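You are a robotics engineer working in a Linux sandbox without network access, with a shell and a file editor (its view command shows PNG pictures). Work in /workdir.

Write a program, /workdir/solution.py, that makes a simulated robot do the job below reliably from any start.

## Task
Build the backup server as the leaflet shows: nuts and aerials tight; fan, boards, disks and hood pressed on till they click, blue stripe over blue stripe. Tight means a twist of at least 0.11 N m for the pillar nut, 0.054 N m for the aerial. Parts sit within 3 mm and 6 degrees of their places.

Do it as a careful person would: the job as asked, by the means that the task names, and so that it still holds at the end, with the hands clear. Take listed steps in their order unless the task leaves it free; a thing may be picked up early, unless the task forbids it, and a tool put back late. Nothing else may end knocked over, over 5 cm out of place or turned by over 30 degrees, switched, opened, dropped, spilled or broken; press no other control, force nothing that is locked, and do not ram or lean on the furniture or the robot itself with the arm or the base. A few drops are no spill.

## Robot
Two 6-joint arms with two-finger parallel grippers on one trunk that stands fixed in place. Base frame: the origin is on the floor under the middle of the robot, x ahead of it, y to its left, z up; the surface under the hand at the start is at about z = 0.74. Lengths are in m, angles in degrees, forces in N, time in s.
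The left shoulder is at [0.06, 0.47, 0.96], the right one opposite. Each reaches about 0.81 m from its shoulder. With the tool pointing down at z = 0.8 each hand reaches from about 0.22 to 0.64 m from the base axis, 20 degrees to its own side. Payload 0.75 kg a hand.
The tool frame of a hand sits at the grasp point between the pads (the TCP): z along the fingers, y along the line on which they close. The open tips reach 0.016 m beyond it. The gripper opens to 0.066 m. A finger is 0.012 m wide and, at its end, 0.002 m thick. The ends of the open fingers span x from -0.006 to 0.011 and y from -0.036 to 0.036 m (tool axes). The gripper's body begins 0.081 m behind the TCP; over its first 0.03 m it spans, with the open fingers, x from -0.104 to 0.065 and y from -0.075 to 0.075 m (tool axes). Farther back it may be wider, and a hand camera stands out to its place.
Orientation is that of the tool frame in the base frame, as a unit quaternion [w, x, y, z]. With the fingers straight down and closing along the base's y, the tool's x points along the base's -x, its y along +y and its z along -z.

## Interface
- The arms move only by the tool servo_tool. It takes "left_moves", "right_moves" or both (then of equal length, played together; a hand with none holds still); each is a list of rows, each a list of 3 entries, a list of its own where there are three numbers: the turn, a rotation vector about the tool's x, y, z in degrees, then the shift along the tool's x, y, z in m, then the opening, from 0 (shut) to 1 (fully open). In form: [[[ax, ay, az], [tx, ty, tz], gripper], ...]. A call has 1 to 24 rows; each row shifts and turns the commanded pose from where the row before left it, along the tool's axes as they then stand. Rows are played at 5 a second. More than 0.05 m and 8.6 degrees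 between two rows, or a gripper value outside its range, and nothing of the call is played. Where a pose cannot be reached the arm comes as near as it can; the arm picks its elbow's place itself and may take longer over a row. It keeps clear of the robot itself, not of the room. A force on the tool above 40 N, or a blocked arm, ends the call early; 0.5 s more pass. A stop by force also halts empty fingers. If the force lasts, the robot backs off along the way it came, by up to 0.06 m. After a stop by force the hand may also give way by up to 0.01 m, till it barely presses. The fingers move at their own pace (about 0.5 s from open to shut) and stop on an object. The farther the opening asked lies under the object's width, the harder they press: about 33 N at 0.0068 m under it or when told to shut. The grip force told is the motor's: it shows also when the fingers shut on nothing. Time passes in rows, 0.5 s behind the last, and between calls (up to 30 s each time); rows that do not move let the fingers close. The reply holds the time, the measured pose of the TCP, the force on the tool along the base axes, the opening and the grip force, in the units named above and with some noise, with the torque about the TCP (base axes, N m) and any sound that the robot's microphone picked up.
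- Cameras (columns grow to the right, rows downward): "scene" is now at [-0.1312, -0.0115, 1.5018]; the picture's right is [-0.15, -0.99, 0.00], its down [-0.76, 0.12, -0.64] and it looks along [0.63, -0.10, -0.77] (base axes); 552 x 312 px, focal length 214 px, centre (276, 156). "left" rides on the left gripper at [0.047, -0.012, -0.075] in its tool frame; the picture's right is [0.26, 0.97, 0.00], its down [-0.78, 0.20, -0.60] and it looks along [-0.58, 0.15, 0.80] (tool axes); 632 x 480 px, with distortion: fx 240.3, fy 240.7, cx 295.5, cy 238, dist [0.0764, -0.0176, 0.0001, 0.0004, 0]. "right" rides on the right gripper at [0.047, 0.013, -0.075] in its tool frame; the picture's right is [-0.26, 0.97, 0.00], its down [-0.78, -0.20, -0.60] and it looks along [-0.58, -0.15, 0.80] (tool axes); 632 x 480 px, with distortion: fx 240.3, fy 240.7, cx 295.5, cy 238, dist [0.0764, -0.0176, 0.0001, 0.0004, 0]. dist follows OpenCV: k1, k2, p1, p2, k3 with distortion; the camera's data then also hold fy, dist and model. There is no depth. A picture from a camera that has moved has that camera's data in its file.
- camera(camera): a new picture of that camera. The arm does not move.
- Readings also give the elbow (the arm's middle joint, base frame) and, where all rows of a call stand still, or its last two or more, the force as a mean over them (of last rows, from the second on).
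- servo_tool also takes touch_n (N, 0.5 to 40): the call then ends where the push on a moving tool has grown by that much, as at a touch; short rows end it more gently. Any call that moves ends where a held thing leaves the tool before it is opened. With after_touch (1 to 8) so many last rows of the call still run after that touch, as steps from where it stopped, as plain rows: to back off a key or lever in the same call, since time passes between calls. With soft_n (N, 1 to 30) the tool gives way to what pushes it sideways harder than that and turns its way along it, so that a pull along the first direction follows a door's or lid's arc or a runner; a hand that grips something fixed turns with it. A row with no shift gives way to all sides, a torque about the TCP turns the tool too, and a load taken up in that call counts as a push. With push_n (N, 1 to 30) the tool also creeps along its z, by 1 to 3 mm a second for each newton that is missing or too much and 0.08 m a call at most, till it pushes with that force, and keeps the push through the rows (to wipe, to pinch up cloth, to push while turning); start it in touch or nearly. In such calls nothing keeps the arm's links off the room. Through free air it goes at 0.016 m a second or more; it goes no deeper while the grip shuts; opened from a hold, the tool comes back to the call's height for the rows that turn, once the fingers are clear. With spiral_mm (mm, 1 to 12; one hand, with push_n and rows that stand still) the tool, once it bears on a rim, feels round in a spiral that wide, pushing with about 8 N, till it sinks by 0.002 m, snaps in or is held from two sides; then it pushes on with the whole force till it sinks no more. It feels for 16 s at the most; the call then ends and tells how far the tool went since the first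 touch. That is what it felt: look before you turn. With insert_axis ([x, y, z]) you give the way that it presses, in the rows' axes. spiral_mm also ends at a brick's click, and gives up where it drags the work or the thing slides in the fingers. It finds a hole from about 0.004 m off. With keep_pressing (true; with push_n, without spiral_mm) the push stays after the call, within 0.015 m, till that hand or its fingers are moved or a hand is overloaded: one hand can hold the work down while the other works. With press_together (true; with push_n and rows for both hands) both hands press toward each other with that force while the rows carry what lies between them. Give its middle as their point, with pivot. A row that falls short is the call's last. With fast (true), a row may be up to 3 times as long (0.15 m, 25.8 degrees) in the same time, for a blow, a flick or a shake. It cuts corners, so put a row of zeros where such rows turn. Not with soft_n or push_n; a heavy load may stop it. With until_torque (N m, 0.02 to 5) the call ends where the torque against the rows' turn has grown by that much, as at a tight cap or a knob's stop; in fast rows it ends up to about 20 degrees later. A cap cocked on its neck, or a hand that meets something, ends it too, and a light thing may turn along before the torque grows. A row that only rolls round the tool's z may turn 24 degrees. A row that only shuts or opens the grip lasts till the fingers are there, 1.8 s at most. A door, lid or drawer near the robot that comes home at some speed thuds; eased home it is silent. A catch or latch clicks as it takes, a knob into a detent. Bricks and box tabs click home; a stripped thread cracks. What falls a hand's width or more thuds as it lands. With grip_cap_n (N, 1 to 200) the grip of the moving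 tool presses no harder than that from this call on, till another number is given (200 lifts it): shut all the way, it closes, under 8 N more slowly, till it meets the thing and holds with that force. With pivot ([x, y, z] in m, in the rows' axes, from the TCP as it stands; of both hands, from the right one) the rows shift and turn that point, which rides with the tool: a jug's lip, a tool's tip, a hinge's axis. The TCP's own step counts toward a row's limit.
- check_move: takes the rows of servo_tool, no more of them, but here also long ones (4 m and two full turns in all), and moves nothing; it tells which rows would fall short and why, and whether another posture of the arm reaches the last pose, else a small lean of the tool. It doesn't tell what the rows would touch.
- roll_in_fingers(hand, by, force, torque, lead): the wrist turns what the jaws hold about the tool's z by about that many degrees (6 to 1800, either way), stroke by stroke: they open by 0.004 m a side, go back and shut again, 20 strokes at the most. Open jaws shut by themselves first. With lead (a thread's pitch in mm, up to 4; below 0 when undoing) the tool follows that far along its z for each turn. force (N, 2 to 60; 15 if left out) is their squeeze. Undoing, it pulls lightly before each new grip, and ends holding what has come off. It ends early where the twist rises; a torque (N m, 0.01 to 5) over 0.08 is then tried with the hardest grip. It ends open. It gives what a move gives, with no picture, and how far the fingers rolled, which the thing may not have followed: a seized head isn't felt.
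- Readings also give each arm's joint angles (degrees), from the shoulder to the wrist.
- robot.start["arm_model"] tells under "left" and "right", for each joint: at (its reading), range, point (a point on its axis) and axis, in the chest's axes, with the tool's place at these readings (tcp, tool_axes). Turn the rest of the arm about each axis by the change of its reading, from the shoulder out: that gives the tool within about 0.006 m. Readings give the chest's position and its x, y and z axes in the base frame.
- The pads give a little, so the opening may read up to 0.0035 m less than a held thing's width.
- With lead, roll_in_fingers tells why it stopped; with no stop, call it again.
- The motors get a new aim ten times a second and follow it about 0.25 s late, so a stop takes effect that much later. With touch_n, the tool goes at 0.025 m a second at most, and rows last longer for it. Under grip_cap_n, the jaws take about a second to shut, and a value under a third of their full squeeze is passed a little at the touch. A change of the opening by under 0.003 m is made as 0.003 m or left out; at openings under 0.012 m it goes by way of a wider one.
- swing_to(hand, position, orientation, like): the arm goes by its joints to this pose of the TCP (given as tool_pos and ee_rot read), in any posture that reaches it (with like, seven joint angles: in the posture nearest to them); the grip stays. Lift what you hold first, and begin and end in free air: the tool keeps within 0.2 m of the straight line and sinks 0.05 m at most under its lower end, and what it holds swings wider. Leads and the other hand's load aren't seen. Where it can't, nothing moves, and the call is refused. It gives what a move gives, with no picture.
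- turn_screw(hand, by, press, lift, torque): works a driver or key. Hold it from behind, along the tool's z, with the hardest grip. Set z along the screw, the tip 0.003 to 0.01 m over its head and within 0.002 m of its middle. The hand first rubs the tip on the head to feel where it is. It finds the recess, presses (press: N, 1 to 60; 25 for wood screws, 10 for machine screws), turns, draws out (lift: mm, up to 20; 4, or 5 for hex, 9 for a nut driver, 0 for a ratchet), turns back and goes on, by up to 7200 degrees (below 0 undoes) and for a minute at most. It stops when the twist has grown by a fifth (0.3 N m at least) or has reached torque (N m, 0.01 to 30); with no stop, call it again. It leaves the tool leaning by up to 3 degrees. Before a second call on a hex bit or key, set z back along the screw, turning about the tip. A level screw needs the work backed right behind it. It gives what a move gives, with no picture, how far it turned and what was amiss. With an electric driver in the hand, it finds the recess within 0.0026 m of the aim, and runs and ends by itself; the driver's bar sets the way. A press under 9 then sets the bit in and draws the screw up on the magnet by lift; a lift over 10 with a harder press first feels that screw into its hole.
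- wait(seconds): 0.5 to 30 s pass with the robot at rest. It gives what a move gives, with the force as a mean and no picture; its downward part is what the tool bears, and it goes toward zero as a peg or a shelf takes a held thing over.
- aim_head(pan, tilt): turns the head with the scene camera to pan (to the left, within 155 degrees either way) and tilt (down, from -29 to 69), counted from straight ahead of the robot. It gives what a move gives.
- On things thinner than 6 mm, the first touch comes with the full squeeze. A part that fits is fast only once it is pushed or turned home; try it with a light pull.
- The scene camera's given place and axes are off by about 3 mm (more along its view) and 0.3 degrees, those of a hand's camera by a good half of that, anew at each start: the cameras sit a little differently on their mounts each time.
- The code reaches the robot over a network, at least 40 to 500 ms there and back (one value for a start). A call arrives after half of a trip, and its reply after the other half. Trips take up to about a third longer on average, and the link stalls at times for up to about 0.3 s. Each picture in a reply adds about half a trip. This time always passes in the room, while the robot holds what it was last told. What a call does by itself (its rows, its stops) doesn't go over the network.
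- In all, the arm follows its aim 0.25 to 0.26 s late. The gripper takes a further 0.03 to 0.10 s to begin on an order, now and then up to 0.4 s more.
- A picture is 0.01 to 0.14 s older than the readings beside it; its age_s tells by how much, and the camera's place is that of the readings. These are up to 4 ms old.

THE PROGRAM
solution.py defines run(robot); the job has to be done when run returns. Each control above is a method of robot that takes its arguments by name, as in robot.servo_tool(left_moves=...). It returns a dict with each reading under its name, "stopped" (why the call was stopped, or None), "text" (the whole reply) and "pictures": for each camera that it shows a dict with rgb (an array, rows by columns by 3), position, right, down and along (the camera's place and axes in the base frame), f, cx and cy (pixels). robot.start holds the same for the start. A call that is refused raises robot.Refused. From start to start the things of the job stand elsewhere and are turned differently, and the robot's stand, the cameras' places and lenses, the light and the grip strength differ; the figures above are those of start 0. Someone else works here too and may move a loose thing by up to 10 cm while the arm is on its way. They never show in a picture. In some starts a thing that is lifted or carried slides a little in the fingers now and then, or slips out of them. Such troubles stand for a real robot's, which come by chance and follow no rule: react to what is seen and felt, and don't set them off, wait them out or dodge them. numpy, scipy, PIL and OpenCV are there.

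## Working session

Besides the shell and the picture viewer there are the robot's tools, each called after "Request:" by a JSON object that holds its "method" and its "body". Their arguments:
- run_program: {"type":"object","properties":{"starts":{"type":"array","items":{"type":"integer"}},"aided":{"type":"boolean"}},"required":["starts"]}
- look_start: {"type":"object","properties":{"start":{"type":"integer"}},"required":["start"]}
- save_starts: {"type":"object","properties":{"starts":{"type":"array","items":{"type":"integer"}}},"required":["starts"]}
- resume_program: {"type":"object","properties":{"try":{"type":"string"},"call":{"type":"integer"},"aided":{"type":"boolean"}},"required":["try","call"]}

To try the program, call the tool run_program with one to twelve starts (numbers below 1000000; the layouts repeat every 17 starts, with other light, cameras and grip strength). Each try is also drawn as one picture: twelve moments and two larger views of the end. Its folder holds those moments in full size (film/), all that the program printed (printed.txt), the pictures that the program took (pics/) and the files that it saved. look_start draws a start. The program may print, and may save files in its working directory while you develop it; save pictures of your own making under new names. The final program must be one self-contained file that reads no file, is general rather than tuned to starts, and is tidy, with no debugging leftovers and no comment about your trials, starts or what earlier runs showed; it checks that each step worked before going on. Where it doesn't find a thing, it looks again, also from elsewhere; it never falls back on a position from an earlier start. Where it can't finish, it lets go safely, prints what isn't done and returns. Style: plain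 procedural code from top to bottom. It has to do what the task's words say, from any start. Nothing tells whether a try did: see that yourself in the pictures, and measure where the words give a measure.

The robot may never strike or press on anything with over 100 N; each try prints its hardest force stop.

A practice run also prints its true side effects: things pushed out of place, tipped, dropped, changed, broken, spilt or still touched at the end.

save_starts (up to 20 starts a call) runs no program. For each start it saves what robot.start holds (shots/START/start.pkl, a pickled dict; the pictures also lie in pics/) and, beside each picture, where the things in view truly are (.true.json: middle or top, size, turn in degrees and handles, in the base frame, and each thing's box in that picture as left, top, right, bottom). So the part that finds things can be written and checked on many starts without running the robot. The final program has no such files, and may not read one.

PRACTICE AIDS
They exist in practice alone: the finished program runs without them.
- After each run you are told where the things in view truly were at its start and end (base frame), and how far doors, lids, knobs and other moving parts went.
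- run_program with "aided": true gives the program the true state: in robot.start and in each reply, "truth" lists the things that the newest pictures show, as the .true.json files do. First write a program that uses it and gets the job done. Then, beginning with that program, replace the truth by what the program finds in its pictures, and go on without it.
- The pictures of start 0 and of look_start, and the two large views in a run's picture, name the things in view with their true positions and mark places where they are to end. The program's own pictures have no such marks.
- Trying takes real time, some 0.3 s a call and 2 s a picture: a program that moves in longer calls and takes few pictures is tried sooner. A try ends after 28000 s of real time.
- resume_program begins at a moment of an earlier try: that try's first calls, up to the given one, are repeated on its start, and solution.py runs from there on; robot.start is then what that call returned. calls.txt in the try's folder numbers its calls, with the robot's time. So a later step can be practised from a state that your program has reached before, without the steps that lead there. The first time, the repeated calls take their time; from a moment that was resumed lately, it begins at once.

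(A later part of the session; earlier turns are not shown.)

```bash
cd /workdir && ls && wc -l src/* && cat src/10_geometry.py src/15_kinematics.py
```

```text
allmock.sh
allplan.sh
an1.py
an2.py
an3.py
an4.py
an_d.py
an_mv.py
an_mv2.py
an_mv3.py
an_mv4.py
an_mv5.py
an_mv6.py
an_n.py
an_p.py
ba0.py
base_explore.py
build.py
c3.py
c4.py
c5.py
c6.py
c_case.py
c_case2.py
c_models.py
c_nut.py
c_nut2.py
c_nut3.py
c_parts.py
c_pts.py
c_pts2.py
cal2.py
calib.py
casefits.pkl
ckcam.py
dev.py
ed.py
exp
fing0.py
fing1.py
fitsag.py
full.py
kerr.py
kin.py
lay.py
lg.sh
m.py
mock.py
models_p.py
mont.py
pics
plot.py
pushes.py
rp.py
runs
shots
solution.py
src
src_old
start0
sv.py
t1.py
t2.py
t3.py
t4.py
t5.py
t6.py
t7.py
t8.py
t9.py
t_plan.py
t_search.py
tf.py
tf2.py
truth_tab.py
v
    80 src/10_geometry.py
    60 src/15_kinematics.py
   124 src/20_shapes.py
   119 src/25_parts.py
   230 src/30_vision.py
   172 src/35_world.py
   195 src/40_arms.py
   114 src/42_room.py
   158 src/45_looking.py
   357 src/47_search.py
   190 src/50_grips.py
    97 src/55_case.py
   156 src/60_handling.py
    66 src/65_ways.py
   269 src/70_fitting.py
    70 src/80_job.py
  2457 total
import numpy as np
import cv2
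from scipy.spatial import ConvexHull
from scipy.spatial.transform import Rotation

MM = 0.001
DEG = np.pi / 180
TABLE_Z = 0.74
HANDS = ("left", "right")
X, Y, Z = np.eye(3)


# ---------------------------------------------------------------- frames

def turn(axis, angle):
    """The rotation about a unit axis; an array of angles gives an array of rotations."""
    cross = np.array([[0, -axis[2], axis[1]], [axis[2], 0, -axis[0]], [-axis[1], axis[0], 0]])
    angle = np.asarray(angle)[..., None, None]
    return np.eye(3) + np.sin(angle) * cross + (1 - np.cos(angle)) * (cross @ cross)


def frame(R=np.eye(3), p=(0, 0, 0)):
    T = np.tile(np.eye(4), np.broadcast_shapes(np.shape(R)[:-2], np.shape(p)[:-1]) + (1, 1))
    T[..., :3, :3] = R
    T[..., :3, 3] = p
    return T


def shift(x=0.0, y=0.0, z=0.0):
    return frame(p=(x, y, z))


def spin(axis, angle):
    return frame(turn(axis, angle))


def flat(x, y, yaw, z=TABLE_Z):
    return frame(turn(Z, yaw), (x, y, z))


def above(pose, height):
    return shift(z=height) @ pose


def inverse(T):
    return frame(T[:3, :3].T, -T[:3, :3].T @ T[:3, 3])


def apply(T, points):
    return np.asarray(points) @ T[:3, :3].T + T[:3, 3]


def from_twist(v):
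    return frame(Rotation.from_rotvec(v[..., 3:]).as_matrix(), v[..., :3])


def to_twist(T):
    return np.r_[T[:3, 3], Rotation.from_matrix(T[:3, :3]).as_rotvec()]


def adjoint(T):
    """Takes a twist in the frame T to the same twist in T's parent frame."""
    R = T[:3, :3]
    return np.block([[R, np.cross(T[:3, 3], R.T).T], [np.zeros((3, 3)), R]])


def heading(T):
    return np.arctan2(T[1, 0], T[0, 0])


def wrap(angle):
    return (angle + np.pi) % (2 * np.pi) - np.pi


def norm(v):
    return np.linalg.norm(v, axis=-1)


def unit(v):
    return v / np.maximum(norm(v), 1e-12)[..., None]


# ---------------------------------------------------------------- the arm's build

SHOULDERS = {"left": np.array([0.06, 0.47, 0.96]), "right": np.array([0.06, -0.47, 0.96])}
JOINT_SIGNS = {"left": np.array([-1, 1, 1, -1, 1, -1]), "right": np.ones(6)}
JOINT_AXES = (Z, Y, Y, Z, Y, Z)
LINKS = ((0, 0, 0), (0, 0, 0), (0.0595, 0, 0.3), (0, 0, 0.3), (0, 0, 0), (0, 0, 0))
UPPER_ARM, ELBOW_OFFSET, FOREARM, HAND_LENGTH = np.hypot(0.0595, 0.3), np.arctan2(0.0595, 0.3), 0.3, 0.1998
JOINT_LOW = np.array([-150, -70, 33, -125, 12, -168]) * DEG
JOINT_HIGH = np.array([150, 68, 160, 125, 120, 168]) * DEG
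STIFFNESS = np.array([43, 265, 227, 42, 45, 10.4])
REACH, GIVE = 0.593, 5 * DEG
DOWN = np.diag([-1.0, 1, -1])


def joint_frames(hand, joints):
    frames = [frame(p=SHOULDERS[hand])]
    for axis, link, angle in zip(JOINT_AXES, LINKS, joints):
        frames.append(frames[-1] @ frame(turn(axis, angle), link))
    return frames[1:]


def tool_pose(hand, joints):
    return joint_frames(hand, joints)[-1] @ shift(z=HAND_LENGTH)


def jacobian(hand, joints):
    """Shift and turn of the TCP (base axes) for a turn of each joint."""
    frames = joint_frames(hand, joints)
    tcp = apply(frames[-1], HAND_LENGTH * Z)
    axes = np.array([T[:3, :3] @ axis for T, axis in zip(frames, JOINT_AXES)])
    return np.r_[np.cross(axes, tcp - [T[:3, 3] for T in frames]).T, axes.T]


def joints_for(hand, pose):
    """Joint angles for one pose of the tool or for an array of poses."""
    wrist = pose[..., :3, 3] - HAND_LENGTH * pose[..., :3, 2] - SHOULDERS[hand]
    bend = np.arccos(np.clip((norm(wrist) ** 2 - UPPER_ARM ** 2 - FOREARM ** 2) / (2 * UPPER_ARM * FOREARM), -1, 1))
    upper = (np.arctan2(norm(wrist[..., :2]), wrist[..., 2])
             - np.arctan2(FOREARM * np.sin(bend), UPPER_ARM + FOREARM * np.cos(bend)))
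    waist = np.arctan2(wrist[..., 1], wrist[..., 0])
    rest = np.swapaxes(turn(Z, waist) @ turn(Y, upper + bend), -1, -2) @ pose[..., :3, :3]
    return np.stack([waist, upper - ELBOW_OFFSET, bend + ELBOW_OFFSET, np.arctan2(rest[..., 1, 2], rest[..., 0, 2]),
                     np.arccos(np.clip(rest[..., 2, 2], -1, 1)), np.arctan2(rest[..., 2, 1], -rest[..., 2, 0])], -1)


def within_reach(hand, pose, pivot=np.zeros(3)):
    """Leans poses that are just out of reach a little about a point of the tool, which brings the wrist nearer."""
    centre, lever = pose[..., :3, :3] @ pivot + pose[..., :3, 3], pose[..., :3, :3] @ (-HAND_LENGTH * Z - pivot)
    out = centre + lever - SHOULDERS[hand]
    axis = np.cross(unit(out), lever)
    lean = unit(axis) * np.clip((norm(out) - REACH) / (norm(axis) + 1e-9), 0, GIVE)[..., None]
    R = Rotation.from_rotvec(lean.reshape(-1, 3)).as_matrix().reshape(lean.shape + (3,))
    return frame(R, centre - (R @ centre[..., None])[..., 0]) @ pose


def joint_room(joints):
    """How far the joint nearest to a limit is from it; below zero, the posture is out of reach."""
    return np.minimum(joints - JOINT_LOW, JOINT_HIGH - joints).min(-1)
```

```bash
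cd /workdir && cat src/20_shapes.py src/25_parts.py
```

```text
# ---------------------------------------------------------------- solids

# Colour of a face that looks up, colour of one that looks sideways, and how far its brightness may stray.
LOOKS = {
    "table": ((175, 177, 170), (175, 177, 170), 25),
    "floor": ((45, 45, 48), (45, 45, 48), 100),
    "black": ((52, 52, 52), (20, 20, 20), 8),
    "board": ((38, 92, 58), (25, 70, 38), 8),
    "dark": ((22, 22, 22), (15, 15, 15), 5),
    "gold": ((195, 160, 70), (195, 160, 70), 10),
    "white": ((195, 193, 175), (75, 78, 62), 10),
    "blue": ((45, 72, 125), (18, 38, 68), 5),
    "red": ((150, 42, 42), (105, 25, 25), 10),
    "wood": ((180, 142, 98), (110, 80, 48), 10),
    "hood": ((122, 130, 143), (58, 58, 60), 10),
    "grey": ((78, 78, 78), (26, 26, 26), 8),
    "brass": ((165, 130, 35), (135, 105, 20), 30),
    "steel": ((190, 190, 190), (115, 115, 112), 60),
    "lid": ((205, 205, 205), (40, 80, 52), 30),
    "azure": ((70, 100, 170), (30, 45, 90), 8),
    "fins": ((60, 60, 60), (105, 105, 102), 50),
    "chip": ((45, 42, 40), (45, 38, 30), 10),
    "green": ((62, 135, 90), (25, 70, 38), 12),
    "finger": ((22, 22, 22), (22, 22, 22), 10),
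}


def block(x, y, half_x, half_y, z0, z1, look, seen=1.0):
    """A box, in mm. `seen` is the share of its edges to look for; with 0 it only hides what lies behind it."""
    return [dict(middle=np.array([x, y, (z0 + z1) / 2]) * MM, half=np.array([half_x, half_y, (z1 - z0) / 2]) * MM,
                 look=look, seen=seen, taper=None)]


def rod(x, y, radius, z0, z1, look, seen=1.0, taper=1.0):
    return [dict(block(x, y, radius, radius, z0, z1, look, seen)[0], taper=taper)]


def fence(x, y, half_x, half_y, wall, z0, z1, look):
    """Four walls round a rectangle with these outer measures."""
    return [solid for s in (-1, 1) for solid in
            block(x + s * (half_x - wall / 2), y, wall / 2, half_y, z0, z1, look)
            + block(x, y + s * (half_y - wall / 2), half_x - wall, wall / 2, z0, z1, look)]


def circle(count):
    angles = np.arange(count) * 2 * np.pi / count
    return np.c_[np.cos(angles), np.sin(angles), np.zeros(count)]


def solid_corners(solid):
    if "corners" in solid:
        return solid["corners"]
    if solid["taper"] is None:
        corners = np.array([[x, y, z] for x in (-1, 1) for y in (-1, 1) for z in (-1, 1)])
    else:
        corners = np.r_[circle(14) - Z, circle(14) * solid["taper"] + Z]
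    return solid["middle"] + corners * solid["half"]


def solid_edges(solid):
    """Points along the edges of a solid, and the step from each to the next."""
    if not solid["seen"]:
        return np.zeros((0, 3)), np.zeros((0, 3))
    half, points, steps = solid["half"], [], []
    if solid["taper"] is None:
        for a, b, c in ((0, 1, 2), (1, 2, 0), (2, 0, 1)):
            count = int(2 * half[a] / (1.5 * MM))
            along = np.outer((np.arange(count) + 0.5) * 2 / max(count, 1) - 1, np.eye(3)[a])
            for side in (np.eye(3)[b] * i + np.eye(3)[c] * j for i in (-1, 1) for j in (-1, 1)):
                points.append(along + side)
                steps.append(np.tile(np.eye(3)[a] * 2 / max(count, 1), (count, 1)))
    else:
        ring = circle(max(12, int(2 * np.pi * half[0] / (1.5 * MM))))
        for size, end in ((1.0, -Z), (solid["taper"], Z)):
            points.append(ring * size + end)
            steps.append(np.cross(Z, ring) * size * 2 * np.pi / len(ring))
    return solid["middle"] + np.vstack(points) * half, np.vstack(steps) * half


def rod_outline(solid, eye):
    """Points along the two outlines of a rod, as seen from `eye`."""
    middle, half = solid["middle"], solid["half"]
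    count = int(2 * half[2] / (1.5 * MM))
    apart = (eye - middle) / half
    slope, mean = (solid["taper"] - 1) / 2, (solid["taper"] + 1) / 2
    cosine = (mean + slope * apart[2]) / max(norm(apart[:2]), 1e-9)
    if count == 0 or abs(cosine) > 0.9:
        return np.zeros((0, 3)), np.zeros((0, 3))
    height = np.tile((np.arange(count) + 0.5) * 2 / count - 1, 2)[:, None]
    angle = np.arctan2(apart[1], apart[0]) + np.repeat([-1, 1], count) * np.arccos(cosine)
    out = np.c_[np.cos(angle), np.sin(angle), np.zeros(2 * count)]
    return middle + (out * (mean + slope * height) + Z * height) * half, (out * slope + Z) * half * 2 / count


def make_shape(solids):
    planes = [np.unique(ConvexHull(solid_corners(s)).equations.round(7), axis=0) for s in solids]
    edges = [solid_edges(s) for s in solids]
    corners = np.vstack([solid_corners(s) for s in solids])
    return dict(solids=solids, planes=np.vstack(planes), first=np.cumsum([0] + [len(p) for p in planes])[:-1],
                points=np.vstack([e[0] for e in edges]), steps=np.vstack([e[1] for e in edges]),
                owner=np.concatenate([np.full(len(e[0]), i) for i, e in enumerate(edges)]),
                looks=np.array([np.hstack(LOOKS[s["look"]]) for s in solids], float),
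                seen=np.array([s["seen"] for s in solids], float), low=corners.min(0), high=corners.max(0))


def hull(corners, look):
    """A convex solid round these corners (mm) that only hides things."""
    return [dict(corners=np.array(corners, float) * MM, look=look, seen=0, taper=None)]


def finger_shape(side):
    """A finger in the tool's axes, with its pad in the plane y = 0."""
    wedge = [(9, -0.3, 17.3), (-2.4, -0.3, 17.3), (9, 1.5, 17.3), (25.5, 1, -42), (21, 30, -45),
             (-24, 5, -45), (-22, 30, -45), (-15, -0.3, -56)]
    base = [(x, y, z) for y in (3.5, 26) for x, z in ((23, -40.5), (28.5, -45), (29.5, -51), (23, -72), (-25, -72), (-25, -45))]
    return make_shape([s for part in (wedge, base) for s in hull(np.array(part) * (1, side, 1), "finger")])


FINGERS = {side: finger_shape(side) for side in (-1, 1)}
FLOOR = make_shape(block(-400, 0, 400, 900, -3, -2, "floor", 0))
HAND_BODY = make_shape(block(0, 0, 30, 80, -111, -79, "finger", 0) + block(-21, 0, 88, 30, -130, -75, "finger", 0)
                       + block(0, 0, 45, 45, -250, -111, "finger", 0))


# ---------------------------------------------------------------- the parts, in mm, from the middle of their underside

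SIDES = (-1, 1)


def case_solids():
    solids = block(0, 0, 98.5, 73.5, 2.3, 8.7, "black") + fence(0, 0, 94.6, 69.6, 2.2, 8.7, 21.3, "black")
    solids += block(0, 0, 92.4, 67.4, 8, 12.3, "board", 0) + block(0, -73.5, 30, 0.2, 5, 8.5, "blue")
    solids += block(-33, 0, 22.15, 22.15, 12.3, 16.9, "black") + block(-33, 0, 15.15, 15.15, 16.8, 17, "gold")
    for i in SIDES:
        for j in SIDES:
            solids += block(-33 + i * 20.9, j * 16.2, 1.25, 6, 17, 19.9, "black", 0)
            solids += block(-33 + i * 16.2, j * 20.9, 6, 1.25, 17, 19.9, "black", 0)
        solids += rod(-33, i * 44, 4.3, 12.3, 21.6, "brass", 0) + rod(-33, i * 44, 1.6, 21.6, 32.6, "steel")
    solids += fence(-68.1, -55, 17.85, 4.85, 2.55, 12.3, 19.5, "blue")
    for memory, disk in ((-79, 45), (13, 77)):
        solids += fence(memory, 0, 4.8, 37.7, 2.5, 12.3, 19.5, "white") + fence(disk, 0, 7.85, 53.2, 2.5, 12.3, 29.5, "black")
    return solids


def hood_solids():
    solids = block(0, 0, 98.5, 73.5, 0, 86, "hood") + block(0, 0, 39.15, 7.1, 86, 103.4, "grey")
    for i in SIDES:
        solids += rod(i * 75, 52, 5, 86, 88.9, "brass", 0.4) + rod(i * 75, 52, 2.7, 88.9, 94.9, "brass")
    for x in np.linspace(-81.8, -16.75, 16):
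        solids += block(x, -38.5, 1.05, 20.85, 86, 86.05, "grey", 0.25)
    return solids


def sink_solids():
    solids = block(0, 0, 23.2, 23.8, 0, 22, "fins")
    for x in np.linspace(-22.3, 22.3, 13):
        solids += block(x, 0, 0.9, 23.8, 22, 22.3, "steel", 0.15)
    for j in SIDES:
        solids += block(0, j * 24.7, 23, 0.8, 22.3, 25.9, "steel") + block(0, j * 37.6, 7.65, 14, 0, 4, "steel")
        solids += rod(0, j * 44, 2.85, 4, 4.05, "grey")
    return solids


def card_holder_solids():
    solids = block(0, 0, 45, 132.5, 0, 14, "wood") + fence(0, -112.6, 20, 6.6, 4, 14, 20.6, "wood")
    for i in SIDES:
        solids += fence(i * 22.2, -49.2, 6.6, 40.15, 4, 14, 20.6, "wood") + fence(i * 22.2, 68.3, 9.5, 55.1, 4, 14, 27.3, "wood")
    return solids


def peg_holder_solids():
    return (block(0, 0, 115, 25, 0, 14, "wood") + block(-87, 0, 12, 12, 14, 22, "wood", 0)
            + [s for x in (-39.5, 5.5, 50.5, 95.5) for s in rod(x, 0, 1.7, 14, 22, "wood", 0)])


def memory_solids():
    return block(0, 0, 0.85, 35, 0, 30, "green") + [s for y in (-25.7, -8.57, 8.57, 25.7)
                                                    for s in block(0, y, 2.1, 6.45, 7.2, 26.9, "chip")]


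SHAPES = {kind: make_shape(solids) for kind, solids in {
    "case": case_solids(),
    "shaded case": (block(0, 0, 98.5, 73.5, 2.3, 8.7, "dark") + block(0, 0, 94.6, 69.6, 8.7, 21.3, "dark")
                    + block(0, -73.5, 30, 0.2, 5, 8.5, "blue")),
    "hood": hood_solids(),
    "heat sink": sink_solids(),
    "card holder": card_holder_solids(),
    "peg holder": peg_holder_solids(),
    "memory": memory_solids(),
    "processor": block(0, 0, 19, 19, 0.4, 1, "board") + block(0, 0, 16, 16, 1, 4.7, "lid"),
    "fan": block(0, 0, 23, 23, 0, 12, "grey") + rod(0, 0, 20.9, 12, 12.05, "red", 0.5),
    "nut": rod(0, 0, 4.5, 0.2, 22.5, "brass") + rod(0, 0, 7.4, 22.5, 33.6, "brass"),
    "wireless card": block(0, 0, 15, 0.8, 0, 32, "azure") + block(0, 0, 11.2, 1.8, 7, 28.5, "steel"),
    "disk": block(0, 0, 5, 50, 0, 70, "steel") + block(0, 0, 5.05, 40.5, 52.7, 64.1, "red", 0.5),
    "aerial": rod(0, 0, 6.8, 0, 20.5, "black") + rod(0, 0, 6.25, 20.5, 84.3, "black", taper=0.63),
}.items()}


def at(x, y, z):
    return shift(x * MM, y * MM, z * MM)


# Where the holders keep their parts, and where the leaflet puts each part: (on what, where).
STORES = {
    "processor": ("peg holder", at(-87.3, 0, 21.2)),
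    "aerial 1": ("peg holder", at(50.5, 0, 14)),
    "aerial 2": ("peg holder", at(95.5, 0, 14)),
    "wireless card": ("card holder", at(0, -112.5, 13.6)),
    "memory 1": ("card holder", at(-22.2, -49.1, 13.6)),
    "memory 2": ("card holder", at(22.2, -49.1, 13.6)),
    "disk 1": ("card holder", at(-22.2, 68.5, 13.4)),
    "disk 2": ("card holder", at(22.2, 68.5, 13.4)),
}
SEATS = {
    "processor": ("case", at(-33, 0, 17)),
    "heat sink": ("case", at(-33, 0, 22)),
    "nut 1": ("case", at(-33, -44, 26)),
    "nut 2": ("case", at(-33, 44, 26)),
    "fan": ("heat sink", at(0, 0, 22.3)),
    "wireless card": ("case", at(-68.05, -55, 12.4)),
    "memory 1": ("case", at(-79, 0, 12.4)),
    "memory 2": ("case", at(13, 0, 12.4)),
    "disk 1": ("case", at(45, 0, 12.4)),
    "disk 2": ("case", at(77, 0, 12.4)),
    "hood": ("case", at(0, 0, 8.7)),
    "aerial 1": ("hood", at(-75, 52, 88.9)),
    "aerial 2": ("hood", at(75, 52, 88.9)),
}
RODS = ("nut", "aerial")
EDGE_ON = ("wireless card", "memory", "disk", "case")
HOLDERS = ("card holder", "peg holder")
LARGE = ("case", "hood") + HOLDERS
THINGS = ("case",) + HOLDERS + tuple(SEATS)


def kind_of(name):
    return name.rstrip(" 12")


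def shape_of(name):
    return SHAPES[kind_of(name)]
```

```bash
cd /workdir && cat src/30_vision.py src/35_world.py
```

```text
# ---------------------------------------------------------------- pictures

# Shadows change brightness but not colour, so a change of colour counts for more.
COLOUR_FIRST = (1.8 * np.eye(3) - 1.1 / 3).astype(np.float32)


def make_view(picture):
    image = cv2.GaussianBlur(picture["rgb"].astype(np.float32), (0, 0), 0.6)
    axes = Rotation.from_matrix(np.array([picture["right"], picture["down"], picture["along"]]).T).as_matrix()
    return dict(rgb=picture["rgb"], image=image, told=frame(axes, picture["position"]),
                focal=np.array([picture["f"], picture.get("fy", picture["f"])]),
                centre=np.array([picture["cx"], picture["cy"]]), dist=np.array(picture.get("dist", [0.0] * 5), float),
                gain=np.percentile(image[::4, ::4].reshape(-1, 3), 88, axis=0) / LOOKS["table"][0])


def project(view, points):
    """Pixels of points that are given in the camera's frame."""
    k1, k2, p1, p2, k3 = view["dist"]
    depth = np.maximum(points[..., 2], 1e-3)
    x, y = points[..., 0] / depth, points[..., 1] / depth
    r2 = np.minimum(x * x + y * y, 3.5)
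    scale = 1 + r2 * (k1 + r2 * (k2 + r2 * k3))
    return np.stack([x * scale + 2 * p1 * x * y + p2 * (r2 + 2 * x * x),
                     y * scale + 2 * p2 * x * y + p1 * (r2 + 2 * y * y)], -1) * view["focal"] + view["centre"]


def in_picture(view, pixels, margin=3):
    rows, columns = view["image"].shape[:2]
    return ((pixels >= margin) & (pixels < np.array([columns, rows]) - 1 - margin)).all(-1)


def sample(image, pixels):
    pixels = np.clip(pixels, -1e4, 1e4).astype(np.float32)
    return cv2.remap(image, pixels[..., 0], pixels[..., 1], cv2.INTER_LINEAR, borderMode=cv2.BORDER_REPLICATE)


def cast(rays, bodies, up):
    """What rays from the camera meet first: depth, colour and how far that may stray.

    bodies: (shape, pose in the camera's frame). up: the vertical in the camera's frame.
    """
    depth = np.full(len(rays), np.inf)
    colour = np.tile(np.array(LOOKS["table"][0], float), (len(rays), 1))
    stray = np.full(len(rays), float(LOOKS["table"][2]))
    for shape, pose in bodies:
        eye = inverse(pose)[:3, 3]
        ways = rays @ pose[:3, :3]
        ways[np.abs(ways) < 1e-9] = 1e-9
        a, b = (shape["low"] - eye) / ways, (shape["high"] - eye) / ways
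        near = np.flatnonzero(np.maximum(np.minimum(a, b).max(1), 0) < np.maximum(a, b).min(1))
        if not len(near):
            continue
        normals = shape["planes"][:, :3].astype(np.float32)
        facing = ways[near].astype(np.float32) @ normals.T
        facing[np.abs(facing) < 1e-9] = 1e-9
        reach = -(normals @ eye + shape["planes"][:, 3]).astype(np.float32) / facing
        entries = np.where(facing < 0, reach, -np.inf)
        enter = np.maximum.reduceat(entries, shape["first"], axis=1)
        leave = np.minimum.reduceat(np.where(facing > 0, reach, np.inf), shape["first"], axis=1)
        enter[(enter > leave) | (enter < 0)] = np.inf
        solid, hit = enter.argmin(1), enter.min(1)
        first = hit < depth[near]
        face = (entries[first] == hit[first, None]).argmax(1)
        level = np.clip(normals[face] @ (up @ pose[:3, :3]), 0, 1)[:, None]
        looks = shape["looks"][solid[first]]
        depth[near[first]] = hit[first]
        colour[near[first]] = looks[:, :3] * level + looks[:, 3:6] * (1 - level)
        stray[near[first]] = looks[:, 6]
    return depth, colour, stray


def visible_edges(view, shape, pose, bodies, up, spacing=4.0, most=500):
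    """Edge points of a shape that the picture should show, with the change of colour across each."""
    points, steps, owner = [shape["points"]], [shape["steps"]], [shape["owner"]]
    for i, solid in enumerate(shape["solids"]):
        if solid["seen"] and solid["taper"] is not None:
            outline = rod_outline(solid, inverse(pose)[:3, 3])
            points, steps, owner = points + [outline[0]], steps + [outline[1]], owner + [np.full(len(outline[0]), i)]
    points, steps, owner = np.vstack(points), np.vstack(steps), np.concatenate(owner)
    seen = apply(pose, points)
    pixels = project(view, seen)
    length = norm(project(view, apply(pose, points + steps)) - pixels)
    length *= in_picture(view, pixels) & (seen[:, 2] > 0.015)
    density = shape["seen"][owner]
    share = np.minimum(length / max(spacing, length @ density / (5 * most)), 1) * density
    keep = np.flatnonzero(np.diff(np.floor(np.cumsum(share)), prepend=0) > 0)
    rays = seen[keep] / seen[keep, 2:]
    clear = cast(rays, bodies, up)[0] > seen[keep, 2] - 0.4 * MM
    keep, rays = keep[clear], rays[clear]
    way = steps[keep] @ pose[:3, :3].T
    way = unit(way - rays * way[:, 2:])
    aside = np.c_[-way[:, 1], way[:, 0], np.zeros(len(way))] / view["focal"][0]
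    depth, colour, stray = (v.reshape(4, len(keep), *v.shape[1:]) for v in
                            cast(np.vstack([rays + aside * d for d in (-0.6, 0.6, -2, 2)]), bodies, up))
    sharp, wide, stray = colour[1] - colour[0], colour[3] - colour[2], np.hypot(stray[0], stray[1])
    change = (sharp + wide) / 2
    good = (norm(sharp) > 22) & (norm(change) > 22) & ((sharp * wide).sum(1) > 0.3 * norm(sharp) ** 2)
    good &= depth[:2].min(0) > seen[keep, 2] * 0.96
    good &= depth[2:].min(0) > seen[keep, 2] * 0.85
    keep = keep[good]
    return dict(points=points[keep], steps=steps[keep], owner=owner[keep], change=change[good] * view["gain"],
                signed=norm(change[good]) > 1.9 * stray[good])


def edge_pixels(view, edges, pose):
    pixels = project(view, apply(pose, edges["points"]))
    way = unit(project(view, apply(pose, edges["points"] + 0.2 * edges["steps"])) - pixels)
    return pixels, np.c_[-way[:, 1], way[:, 0]]


def edge_answer(edges, slope):
    """How well colour slopes (edge, trial, rgb) agree with the change expected at each edge; 1 is in full."""
    change, slope = edges["change"] @ COLOUR_FIRST, slope @ COLOUR_FIRST
    size = norm(change)[:, None]
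    along = np.einsum("etc,ec->et", slope, change) / size
    along = np.where(edges["signed"][:, None], along, np.abs(along))
    return np.maximum(along, 0) ** 2 / (norm(slope) + 1e-6) / (0.075 * size + 4)


def find_edges(view, edges, pose, reach):
    """Adds to `edges` the best few places across each at which the picture shows such a change."""
    pixels, normals = edge_pixels(view, edges, pose)
    offsets = np.arange(-reach - 1, reach + 1.01, 0.5)
    line = pixels[:, None] + offsets[:, None] * normals[:, None]
    way = np.c_[normals[:, 1], -normals[:, 0]][:, None]
    profile = sum(sample(view["image"], line + way * d) for d in (-1.0, 0.0, 1.0)) / 3
    answer = edge_answer(edges, profile[:, 2:] - profile[:, :-2])
    left, middle, right = answer[:, :-2], answer[:, 1:-1], answer[:, 2:]
    peaks = np.where((middle > left) & (middle >= right) & (middle > 0.25), middle, 0)
    places = offsets[2:-2] + 0.25 * (left - right) / np.minimum(left + right - 2 * middle, -1e-6)
    best = np.argsort(-peaks, axis=1)[:, :4]
    strength = np.take_along_axis(peaks, best, 1)
    edges.update(pixels=pixels, normals=normals, places=np.take_along_axis(places, best, 1),
                 strength=np.tanh(strength) * np.sqrt(strength / (strength[:, :1] + 1e-9)))


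def edge_misfit(view, edges, pose, width):
    """Each edge's distance to its likeliest match, its weight, and how a twist of the shape changes that distance."""
    seen = apply(pose, edges["points"])
    pixels = project(view, seen)
    gaps = edges["places"] - ((pixels - edges["pixels"]) * edges["normals"]).sum(1)[:, None]
    weights = edges["strength"] / (1 + (gaps / width) ** 2) ** 2
    best = weights.argmax(1)[:, None]
    slope = np.stack([((project(view, seen + axis * 1e-5) - pixels) * edges["normals"]).sum(1) / 1e-5
                      for axis in pose[:3, :3].T], 1)
    return (np.take_along_axis(gaps, best, 1)[:, 0], np.take_along_axis(weights, best, 1)[:, 0],
            np.c_[slope, np.cross(edges["points"], slope)])


def slopes(view):
    """Colour slopes along the columns and the rows, smoothed for a coarse search."""
    if "slopes" not in view:
        smooth = cv2.GaussianBlur(view["image"], (0, 0), 0.9)
        view["slopes"] = [cv2.Sobel(smooth, cv2.CV_32F, dx, 1 - dx, scale=0.18) for dx in (1, 0)]
    return view["slopes"]


def score_poses(view, edges, poses, most=130):
    """For each pose of the shape, the share of its edges that the picture bears out."""
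    edges = {key: value[::max(1, len(value) // most)] for key, value in edges.items()}
    scores = []
    for batch in np.array_split(np.asarray(poses, np.float32), len(poses) // 1500 + 1):
        seen = np.einsum("tij,ej->eti", batch[:, :3, :3], edges["points"], optimize=True) + batch[:, :3, 3]
        pixels = project(view, seen)
        way = np.einsum("tij,ej->eti", batch[:, :3, :3], edges["steps"], optimize=True)
        way = unit(way[..., :2] - seen[..., :2] * way[..., 2:] / seen[..., 2:])
        across, down = (sample(slope, pixels) for slope in slopes(view))
        answer = edge_answer(edges, down * way[..., :1] - across * way[..., 1:])
        scores.append((np.tanh(answer) * in_picture(view, pixels)).mean(0))
    return np.concatenate(scores)


def moved_poses(pose, twists):
    steps = np.tile(np.eye(4), (len(twists), 1, 1))
    steps[:, :3, :3] = Rotation.from_rotvec(twists[:, 3:]).as_matrix()
    steps[:, :3, 3] = twists[:, :3]
    return pose @ steps


def likely_twists(view, edges, pose, doubt, count=4):
    """Tries a grid over the three ways in which the doubt moves the edges most, and gives the best few twists."""
    values, vectors = np.linalg.eigh(doubt)
    root = vectors * np.sqrt(np.maximum(values, 0))
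    pixels, normals = edge_pixels(view, edges, pose)
    effect = np.stack([((project(view, apply(pose @ from_twist(way * 0.01), edges["points"])) - pixels) * normals).sum(1)
                       for way in root.T], 1) * 100
    sizes, ways = np.linalg.svd(effect / np.sqrt(len(effect)), full_matrices=False)[1:]
    pitch = max(1.3, (np.prod(np.maximum(6 * sizes[:3], 1.3)) / 9000) ** (1 / 3))
    axes = [np.arange(-int(3 * size / pitch), int(3 * size / pitch) + 1) * pitch for size in sizes[:3]]
    grid = np.stack(np.meshgrid(*axes), -1).reshape(-1, 3)
    grid = grid[norm(grid / sizes[:3]) <= 3.01]
    twists = (grid / sizes[:3]) @ ways[:3] @ root.T
    scores = score_poses(view, edges, moved_poses(pose, twists)) - 0.004 * norm(grid / sizes[:3]) ** 2
    best = []
    while len(best) < count and scores.max() > (0.8 * top if best else -1):
        i = scores.argmax()
        top = top if best else scores[i]
        best.append(twists[i])
        scores[norm(grid - grid[i]) < 2.2 * pitch] = -1
    return best


def settle_twist(view, edges, pose, twist, trust, reach):
    """Pulls the shape's edges onto the picture's. Gives the twist, what the picture says about it, and the share found."""
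    find_edges(view, edges, pose @ from_twist(twist), reach)
    worth = min(1.0, 150 / len(edges["points"])) / 0.7 ** 2
    for width in [w for w in (4, 3, 2, 1.5, 1.2, 1, 1) if w < reach]:
        gaps, weights, slope = edge_misfit(view, edges, pose @ from_twist(twist), width)
        told = slope.T @ (slope * weights[:, None]) * worth
        twist = twist + np.linalg.solve(told + trust, slope.T @ (weights * gaps) * worth - trust @ twist)
    return twist, told, weights.mean()


def fit_shape(view, shape, pose, doubt, bodies, up):
    """Finds a shape near `pose` (camera frame), with `doubt` the covariance of the twist that takes it to the truth."""
    edges = visible_edges(view, shape, pose, bodies + [(shape, pose)], up, spacing=3.0)
    if len(edges["points"]) < 12:
        return None
    trust = np.linalg.inv(doubt)
    trials = [settle_twist(view, dict(edges), pose, twist, trust, 5) for twist in likely_twists(view, edges, pose, doubt)]
    twist = max(trials, key=lambda t: t[2] - 0.003 * t[0] @ trust @ t[0])[0]
    found = pose @ from_twist(twist)
    edges = visible_edges(view, shape, found, bodies + [(shape, found)], up, spacing=3.0)
    if len(edges["points"]) < 12:
        return None
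    twist, told, share = settle_twist(view, edges, pose, twist, trust, 3)
    return dict(twist=twist, told=told, trust=trust, share=share, edges=edges, pose=pose @ from_twist(twist),
                surprise=np.sqrt(twist @ trust @ twist))


# ---------------------------------------------------------------- what is known of the room

# Hands, cameras and things hang in one tree of frames. One Kalman filter holds the doubt about all of them,
# and about the offsets of the joints, by which a hand truly lies some degrees from where it is read.

MOUNTS = {"left": from_twist(np.array([0.04705, -0.01249, -0.07465, -0.54422, -0.41868, 1.26413])),
          "right": from_twist(np.array([0.04719, 0.01224, -0.07577, -0.44837, -0.58196, 1.75971]))}
STATES = [hand + part for hand in HANDS for part in ("", " joints", " camera")] + list(THINGS)
SLOT = {name: slice(6 * i, 6 * i + 6) for i, name in enumerate(STATES)}
DOUBT = np.zeros((6 * len(STATES), 6 * len(STATES)))
NODES = {}


def spread(shifts, turns):
    """The covariance of a twist, from its deviations in mm and degrees."""
    return np.diag(np.r_[np.ones(3) * shifts * MM, np.ones(3) * turns * DEG] ** 2)


def spread_about(centre, shifts, turns):
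    """The same, where the deviations are given along and about the axes of the frame `centre`."""
    return adjoint(centre) @ spread(shifts, turns) @ adjoint(centre).T


WOBBLE = spread(0.9, 0.3)
MOUNT_DOUBT = spread((1.2, 1.2, 2.3), 0.22)
OFFSETS_DOUBT = np.diag((np.array([1.2, 0.5, 0.5, 2.5, 2.0, 2.5]) * DEG) ** 2)


def note(name, parent, pose, doubt):
    """Starts afresh with a thing that lies at `pose` in its parent's frame."""
    NODES[name] = dict(parent=parent, pose=pose)
    DOUBT[SLOT[name]] = DOUBT[:, SLOT[name]] = 0
    loosen(name, doubt)


def loosen(name, doubt):
    DOUBT[SLOT[name], SLOT[name]] += doubt


def pose_of(name):
    if name is None:
        return np.eye(4)
    node = NODES[name]
    if name in HANDS:
        return tool_pose(name, node["joints"] + node["offsets"]) @ node["pose"]
    return pose_of(node["parent"]) @ node["pose"]


def between(base, name):
    return inverse(pose_of(base)) @ pose_of(name)


def sway(name):
    """How the filter's states move a frame, as a twist in that frame."""
    slope = np.zeros((6, len(DOUBT)))
    if name is None:
        return slope
    node = NODES[name]
    if name in HANDS:
        slope[:, SLOT[name + " joints"]] = np.kron(np.eye(2), pose_of(name)[:3, :3].T) @ jacobian(name, node["joints"] + node["offsets"])
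    else:
        slope = adjoint(inverse(node["pose"])) @ sway(node["parent"])
    slope[:, SLOT[name]] += np.eye(6)
    return slope


def sway_between(base, name):
    return sway(name) - adjoint(between(name, base)) @ sway(base)


def doubt_between(base, name):
    slope = sway_between(base, name)
    return slope @ DOUBT @ slope.T


def learn(base, name, told, pull):
    """Takes in a measure of one frame from another: its information matrix, and that times the twist measured."""
    slope = sway_between(base, name)
    gain = DOUBT @ slope.T @ np.linalg.inv(np.eye(6) + told @ slope @ DOUBT @ slope.T)
    change = gain @ pull
    DOUBT[:] -= gain @ told @ slope @ DOUBT
    DOUBT[:] = (DOUBT + DOUBT.T) / 2
    for key, node in NODES.items():
        node["pose"] = node["pose"] @ from_twist(change[SLOT[key]])
    for hand in HANDS:
        NODES[hand]["offsets"] = NODES[hand]["offsets"] + change[SLOT[hand + " joints"]]


def insist(base, name, pose, doubt):
    """Takes in that a thing lies at `pose` in the frame of `base`, give or take `doubt`."""
    told = np.linalg.inv(doubt)
    learn(base, name, told, told @ to_twist(between(name, base) @ pose))


def attach(name, parent):
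    """From now on the thing moves with this parent."""
    change = np.eye(len(DOUBT))
    change[SLOT[name]] = sway_between(parent, name)
    DOUBT[:] = change @ DOUBT @ change.T
    NODES[name].update(pose=between(parent, name), parent=parent)


def reframe(name, offset):
    """Moves a thing's frame by this offset, with its doubt."""
    change = np.eye(len(DOUBT))
    change[SLOT[name], SLOT[name]] = adjoint(inverse(offset))
    DOUBT[:] = change @ DOUBT @ change.T
    NODES[name]["pose"] = NODES[name]["pose"] @ offset


def rides_on(name, base):
    return name == base or (name in NODES and rides_on(NODES[name]["parent"], base))


def root_of(name):
    """The thing that this one rides on and that itself stands on the table or is in a hand."""
    parent = NODES[name]["parent"]
    return root_of(parent) if parent in THINGS else name


def in_place(name):
    return name in NODES and NODES[name]["parent"] == SEATS[name][0]


def held_by(hand):
    return next((name for name in THINGS if name in NODES and NODES[name]["parent"] == hand), None)


def holder_of(name):
    return next((hand for hand in HANDS if held_by(hand) == name), None)


def other(hand):
    return HANDS[1 - HANDS.index(hand)]


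def stand_at(hand, joints):
    """Notes new joint readings. The farther the hand has gone, the less its small stray is still the same."""
    node = NODES[hand]
    gone = norm(to_twist(inverse(tool_pose(hand, node["joints"])) @ tool_pose(hand, joints)) * (1, 1, 1, 0.12, 0.12, 0.12))
    kept = np.exp(-(gone / 0.2) ** 1.5)
    DOUBT[SLOT[hand]] *= kept
    DOUBT[:, SLOT[hand]] *= kept
    loosen(hand, (1 - kept ** 2) * WOBBLE)
    node.update(joints=joints, pose=from_twist(kept * to_twist(node["pose"])))


def readings_for(hand, pose, pivot=np.zeros(3)):
    """The joint readings at which the hand truly has this pose (or these poses)."""
    return joints_for(hand, within_reach(hand, pose @ inverse(NODES[hand]["pose"]), pivot)) - NODES[hand]["offsets"]


def beliefs():
    return {name: dict(node) for name, node in NODES.items()}, DOUBT.copy()


def believe(nodes, doubt):
    NODES.clear()
    NODES.update({name: dict(node) for name, node in nodes.items()})
    DOUBT[:] = doubt


def note_hands():
    NODES.clear()
    for hand in HANDS:
        note(hand, None, np.eye(4), WOBBLE)
        note(hand + " camera", hand, MOUNTS[hand], MOUNT_DOUBT)
        NODES[hand].update(joints=np.zeros(6), offsets=np.zeros(6))
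        DOUBT[SLOT[hand + " joints"]] = DOUBT[:, SLOT[hand + " joints"]] = 0
        loosen(hand + " joints", OFFSETS_DOUBT)
```

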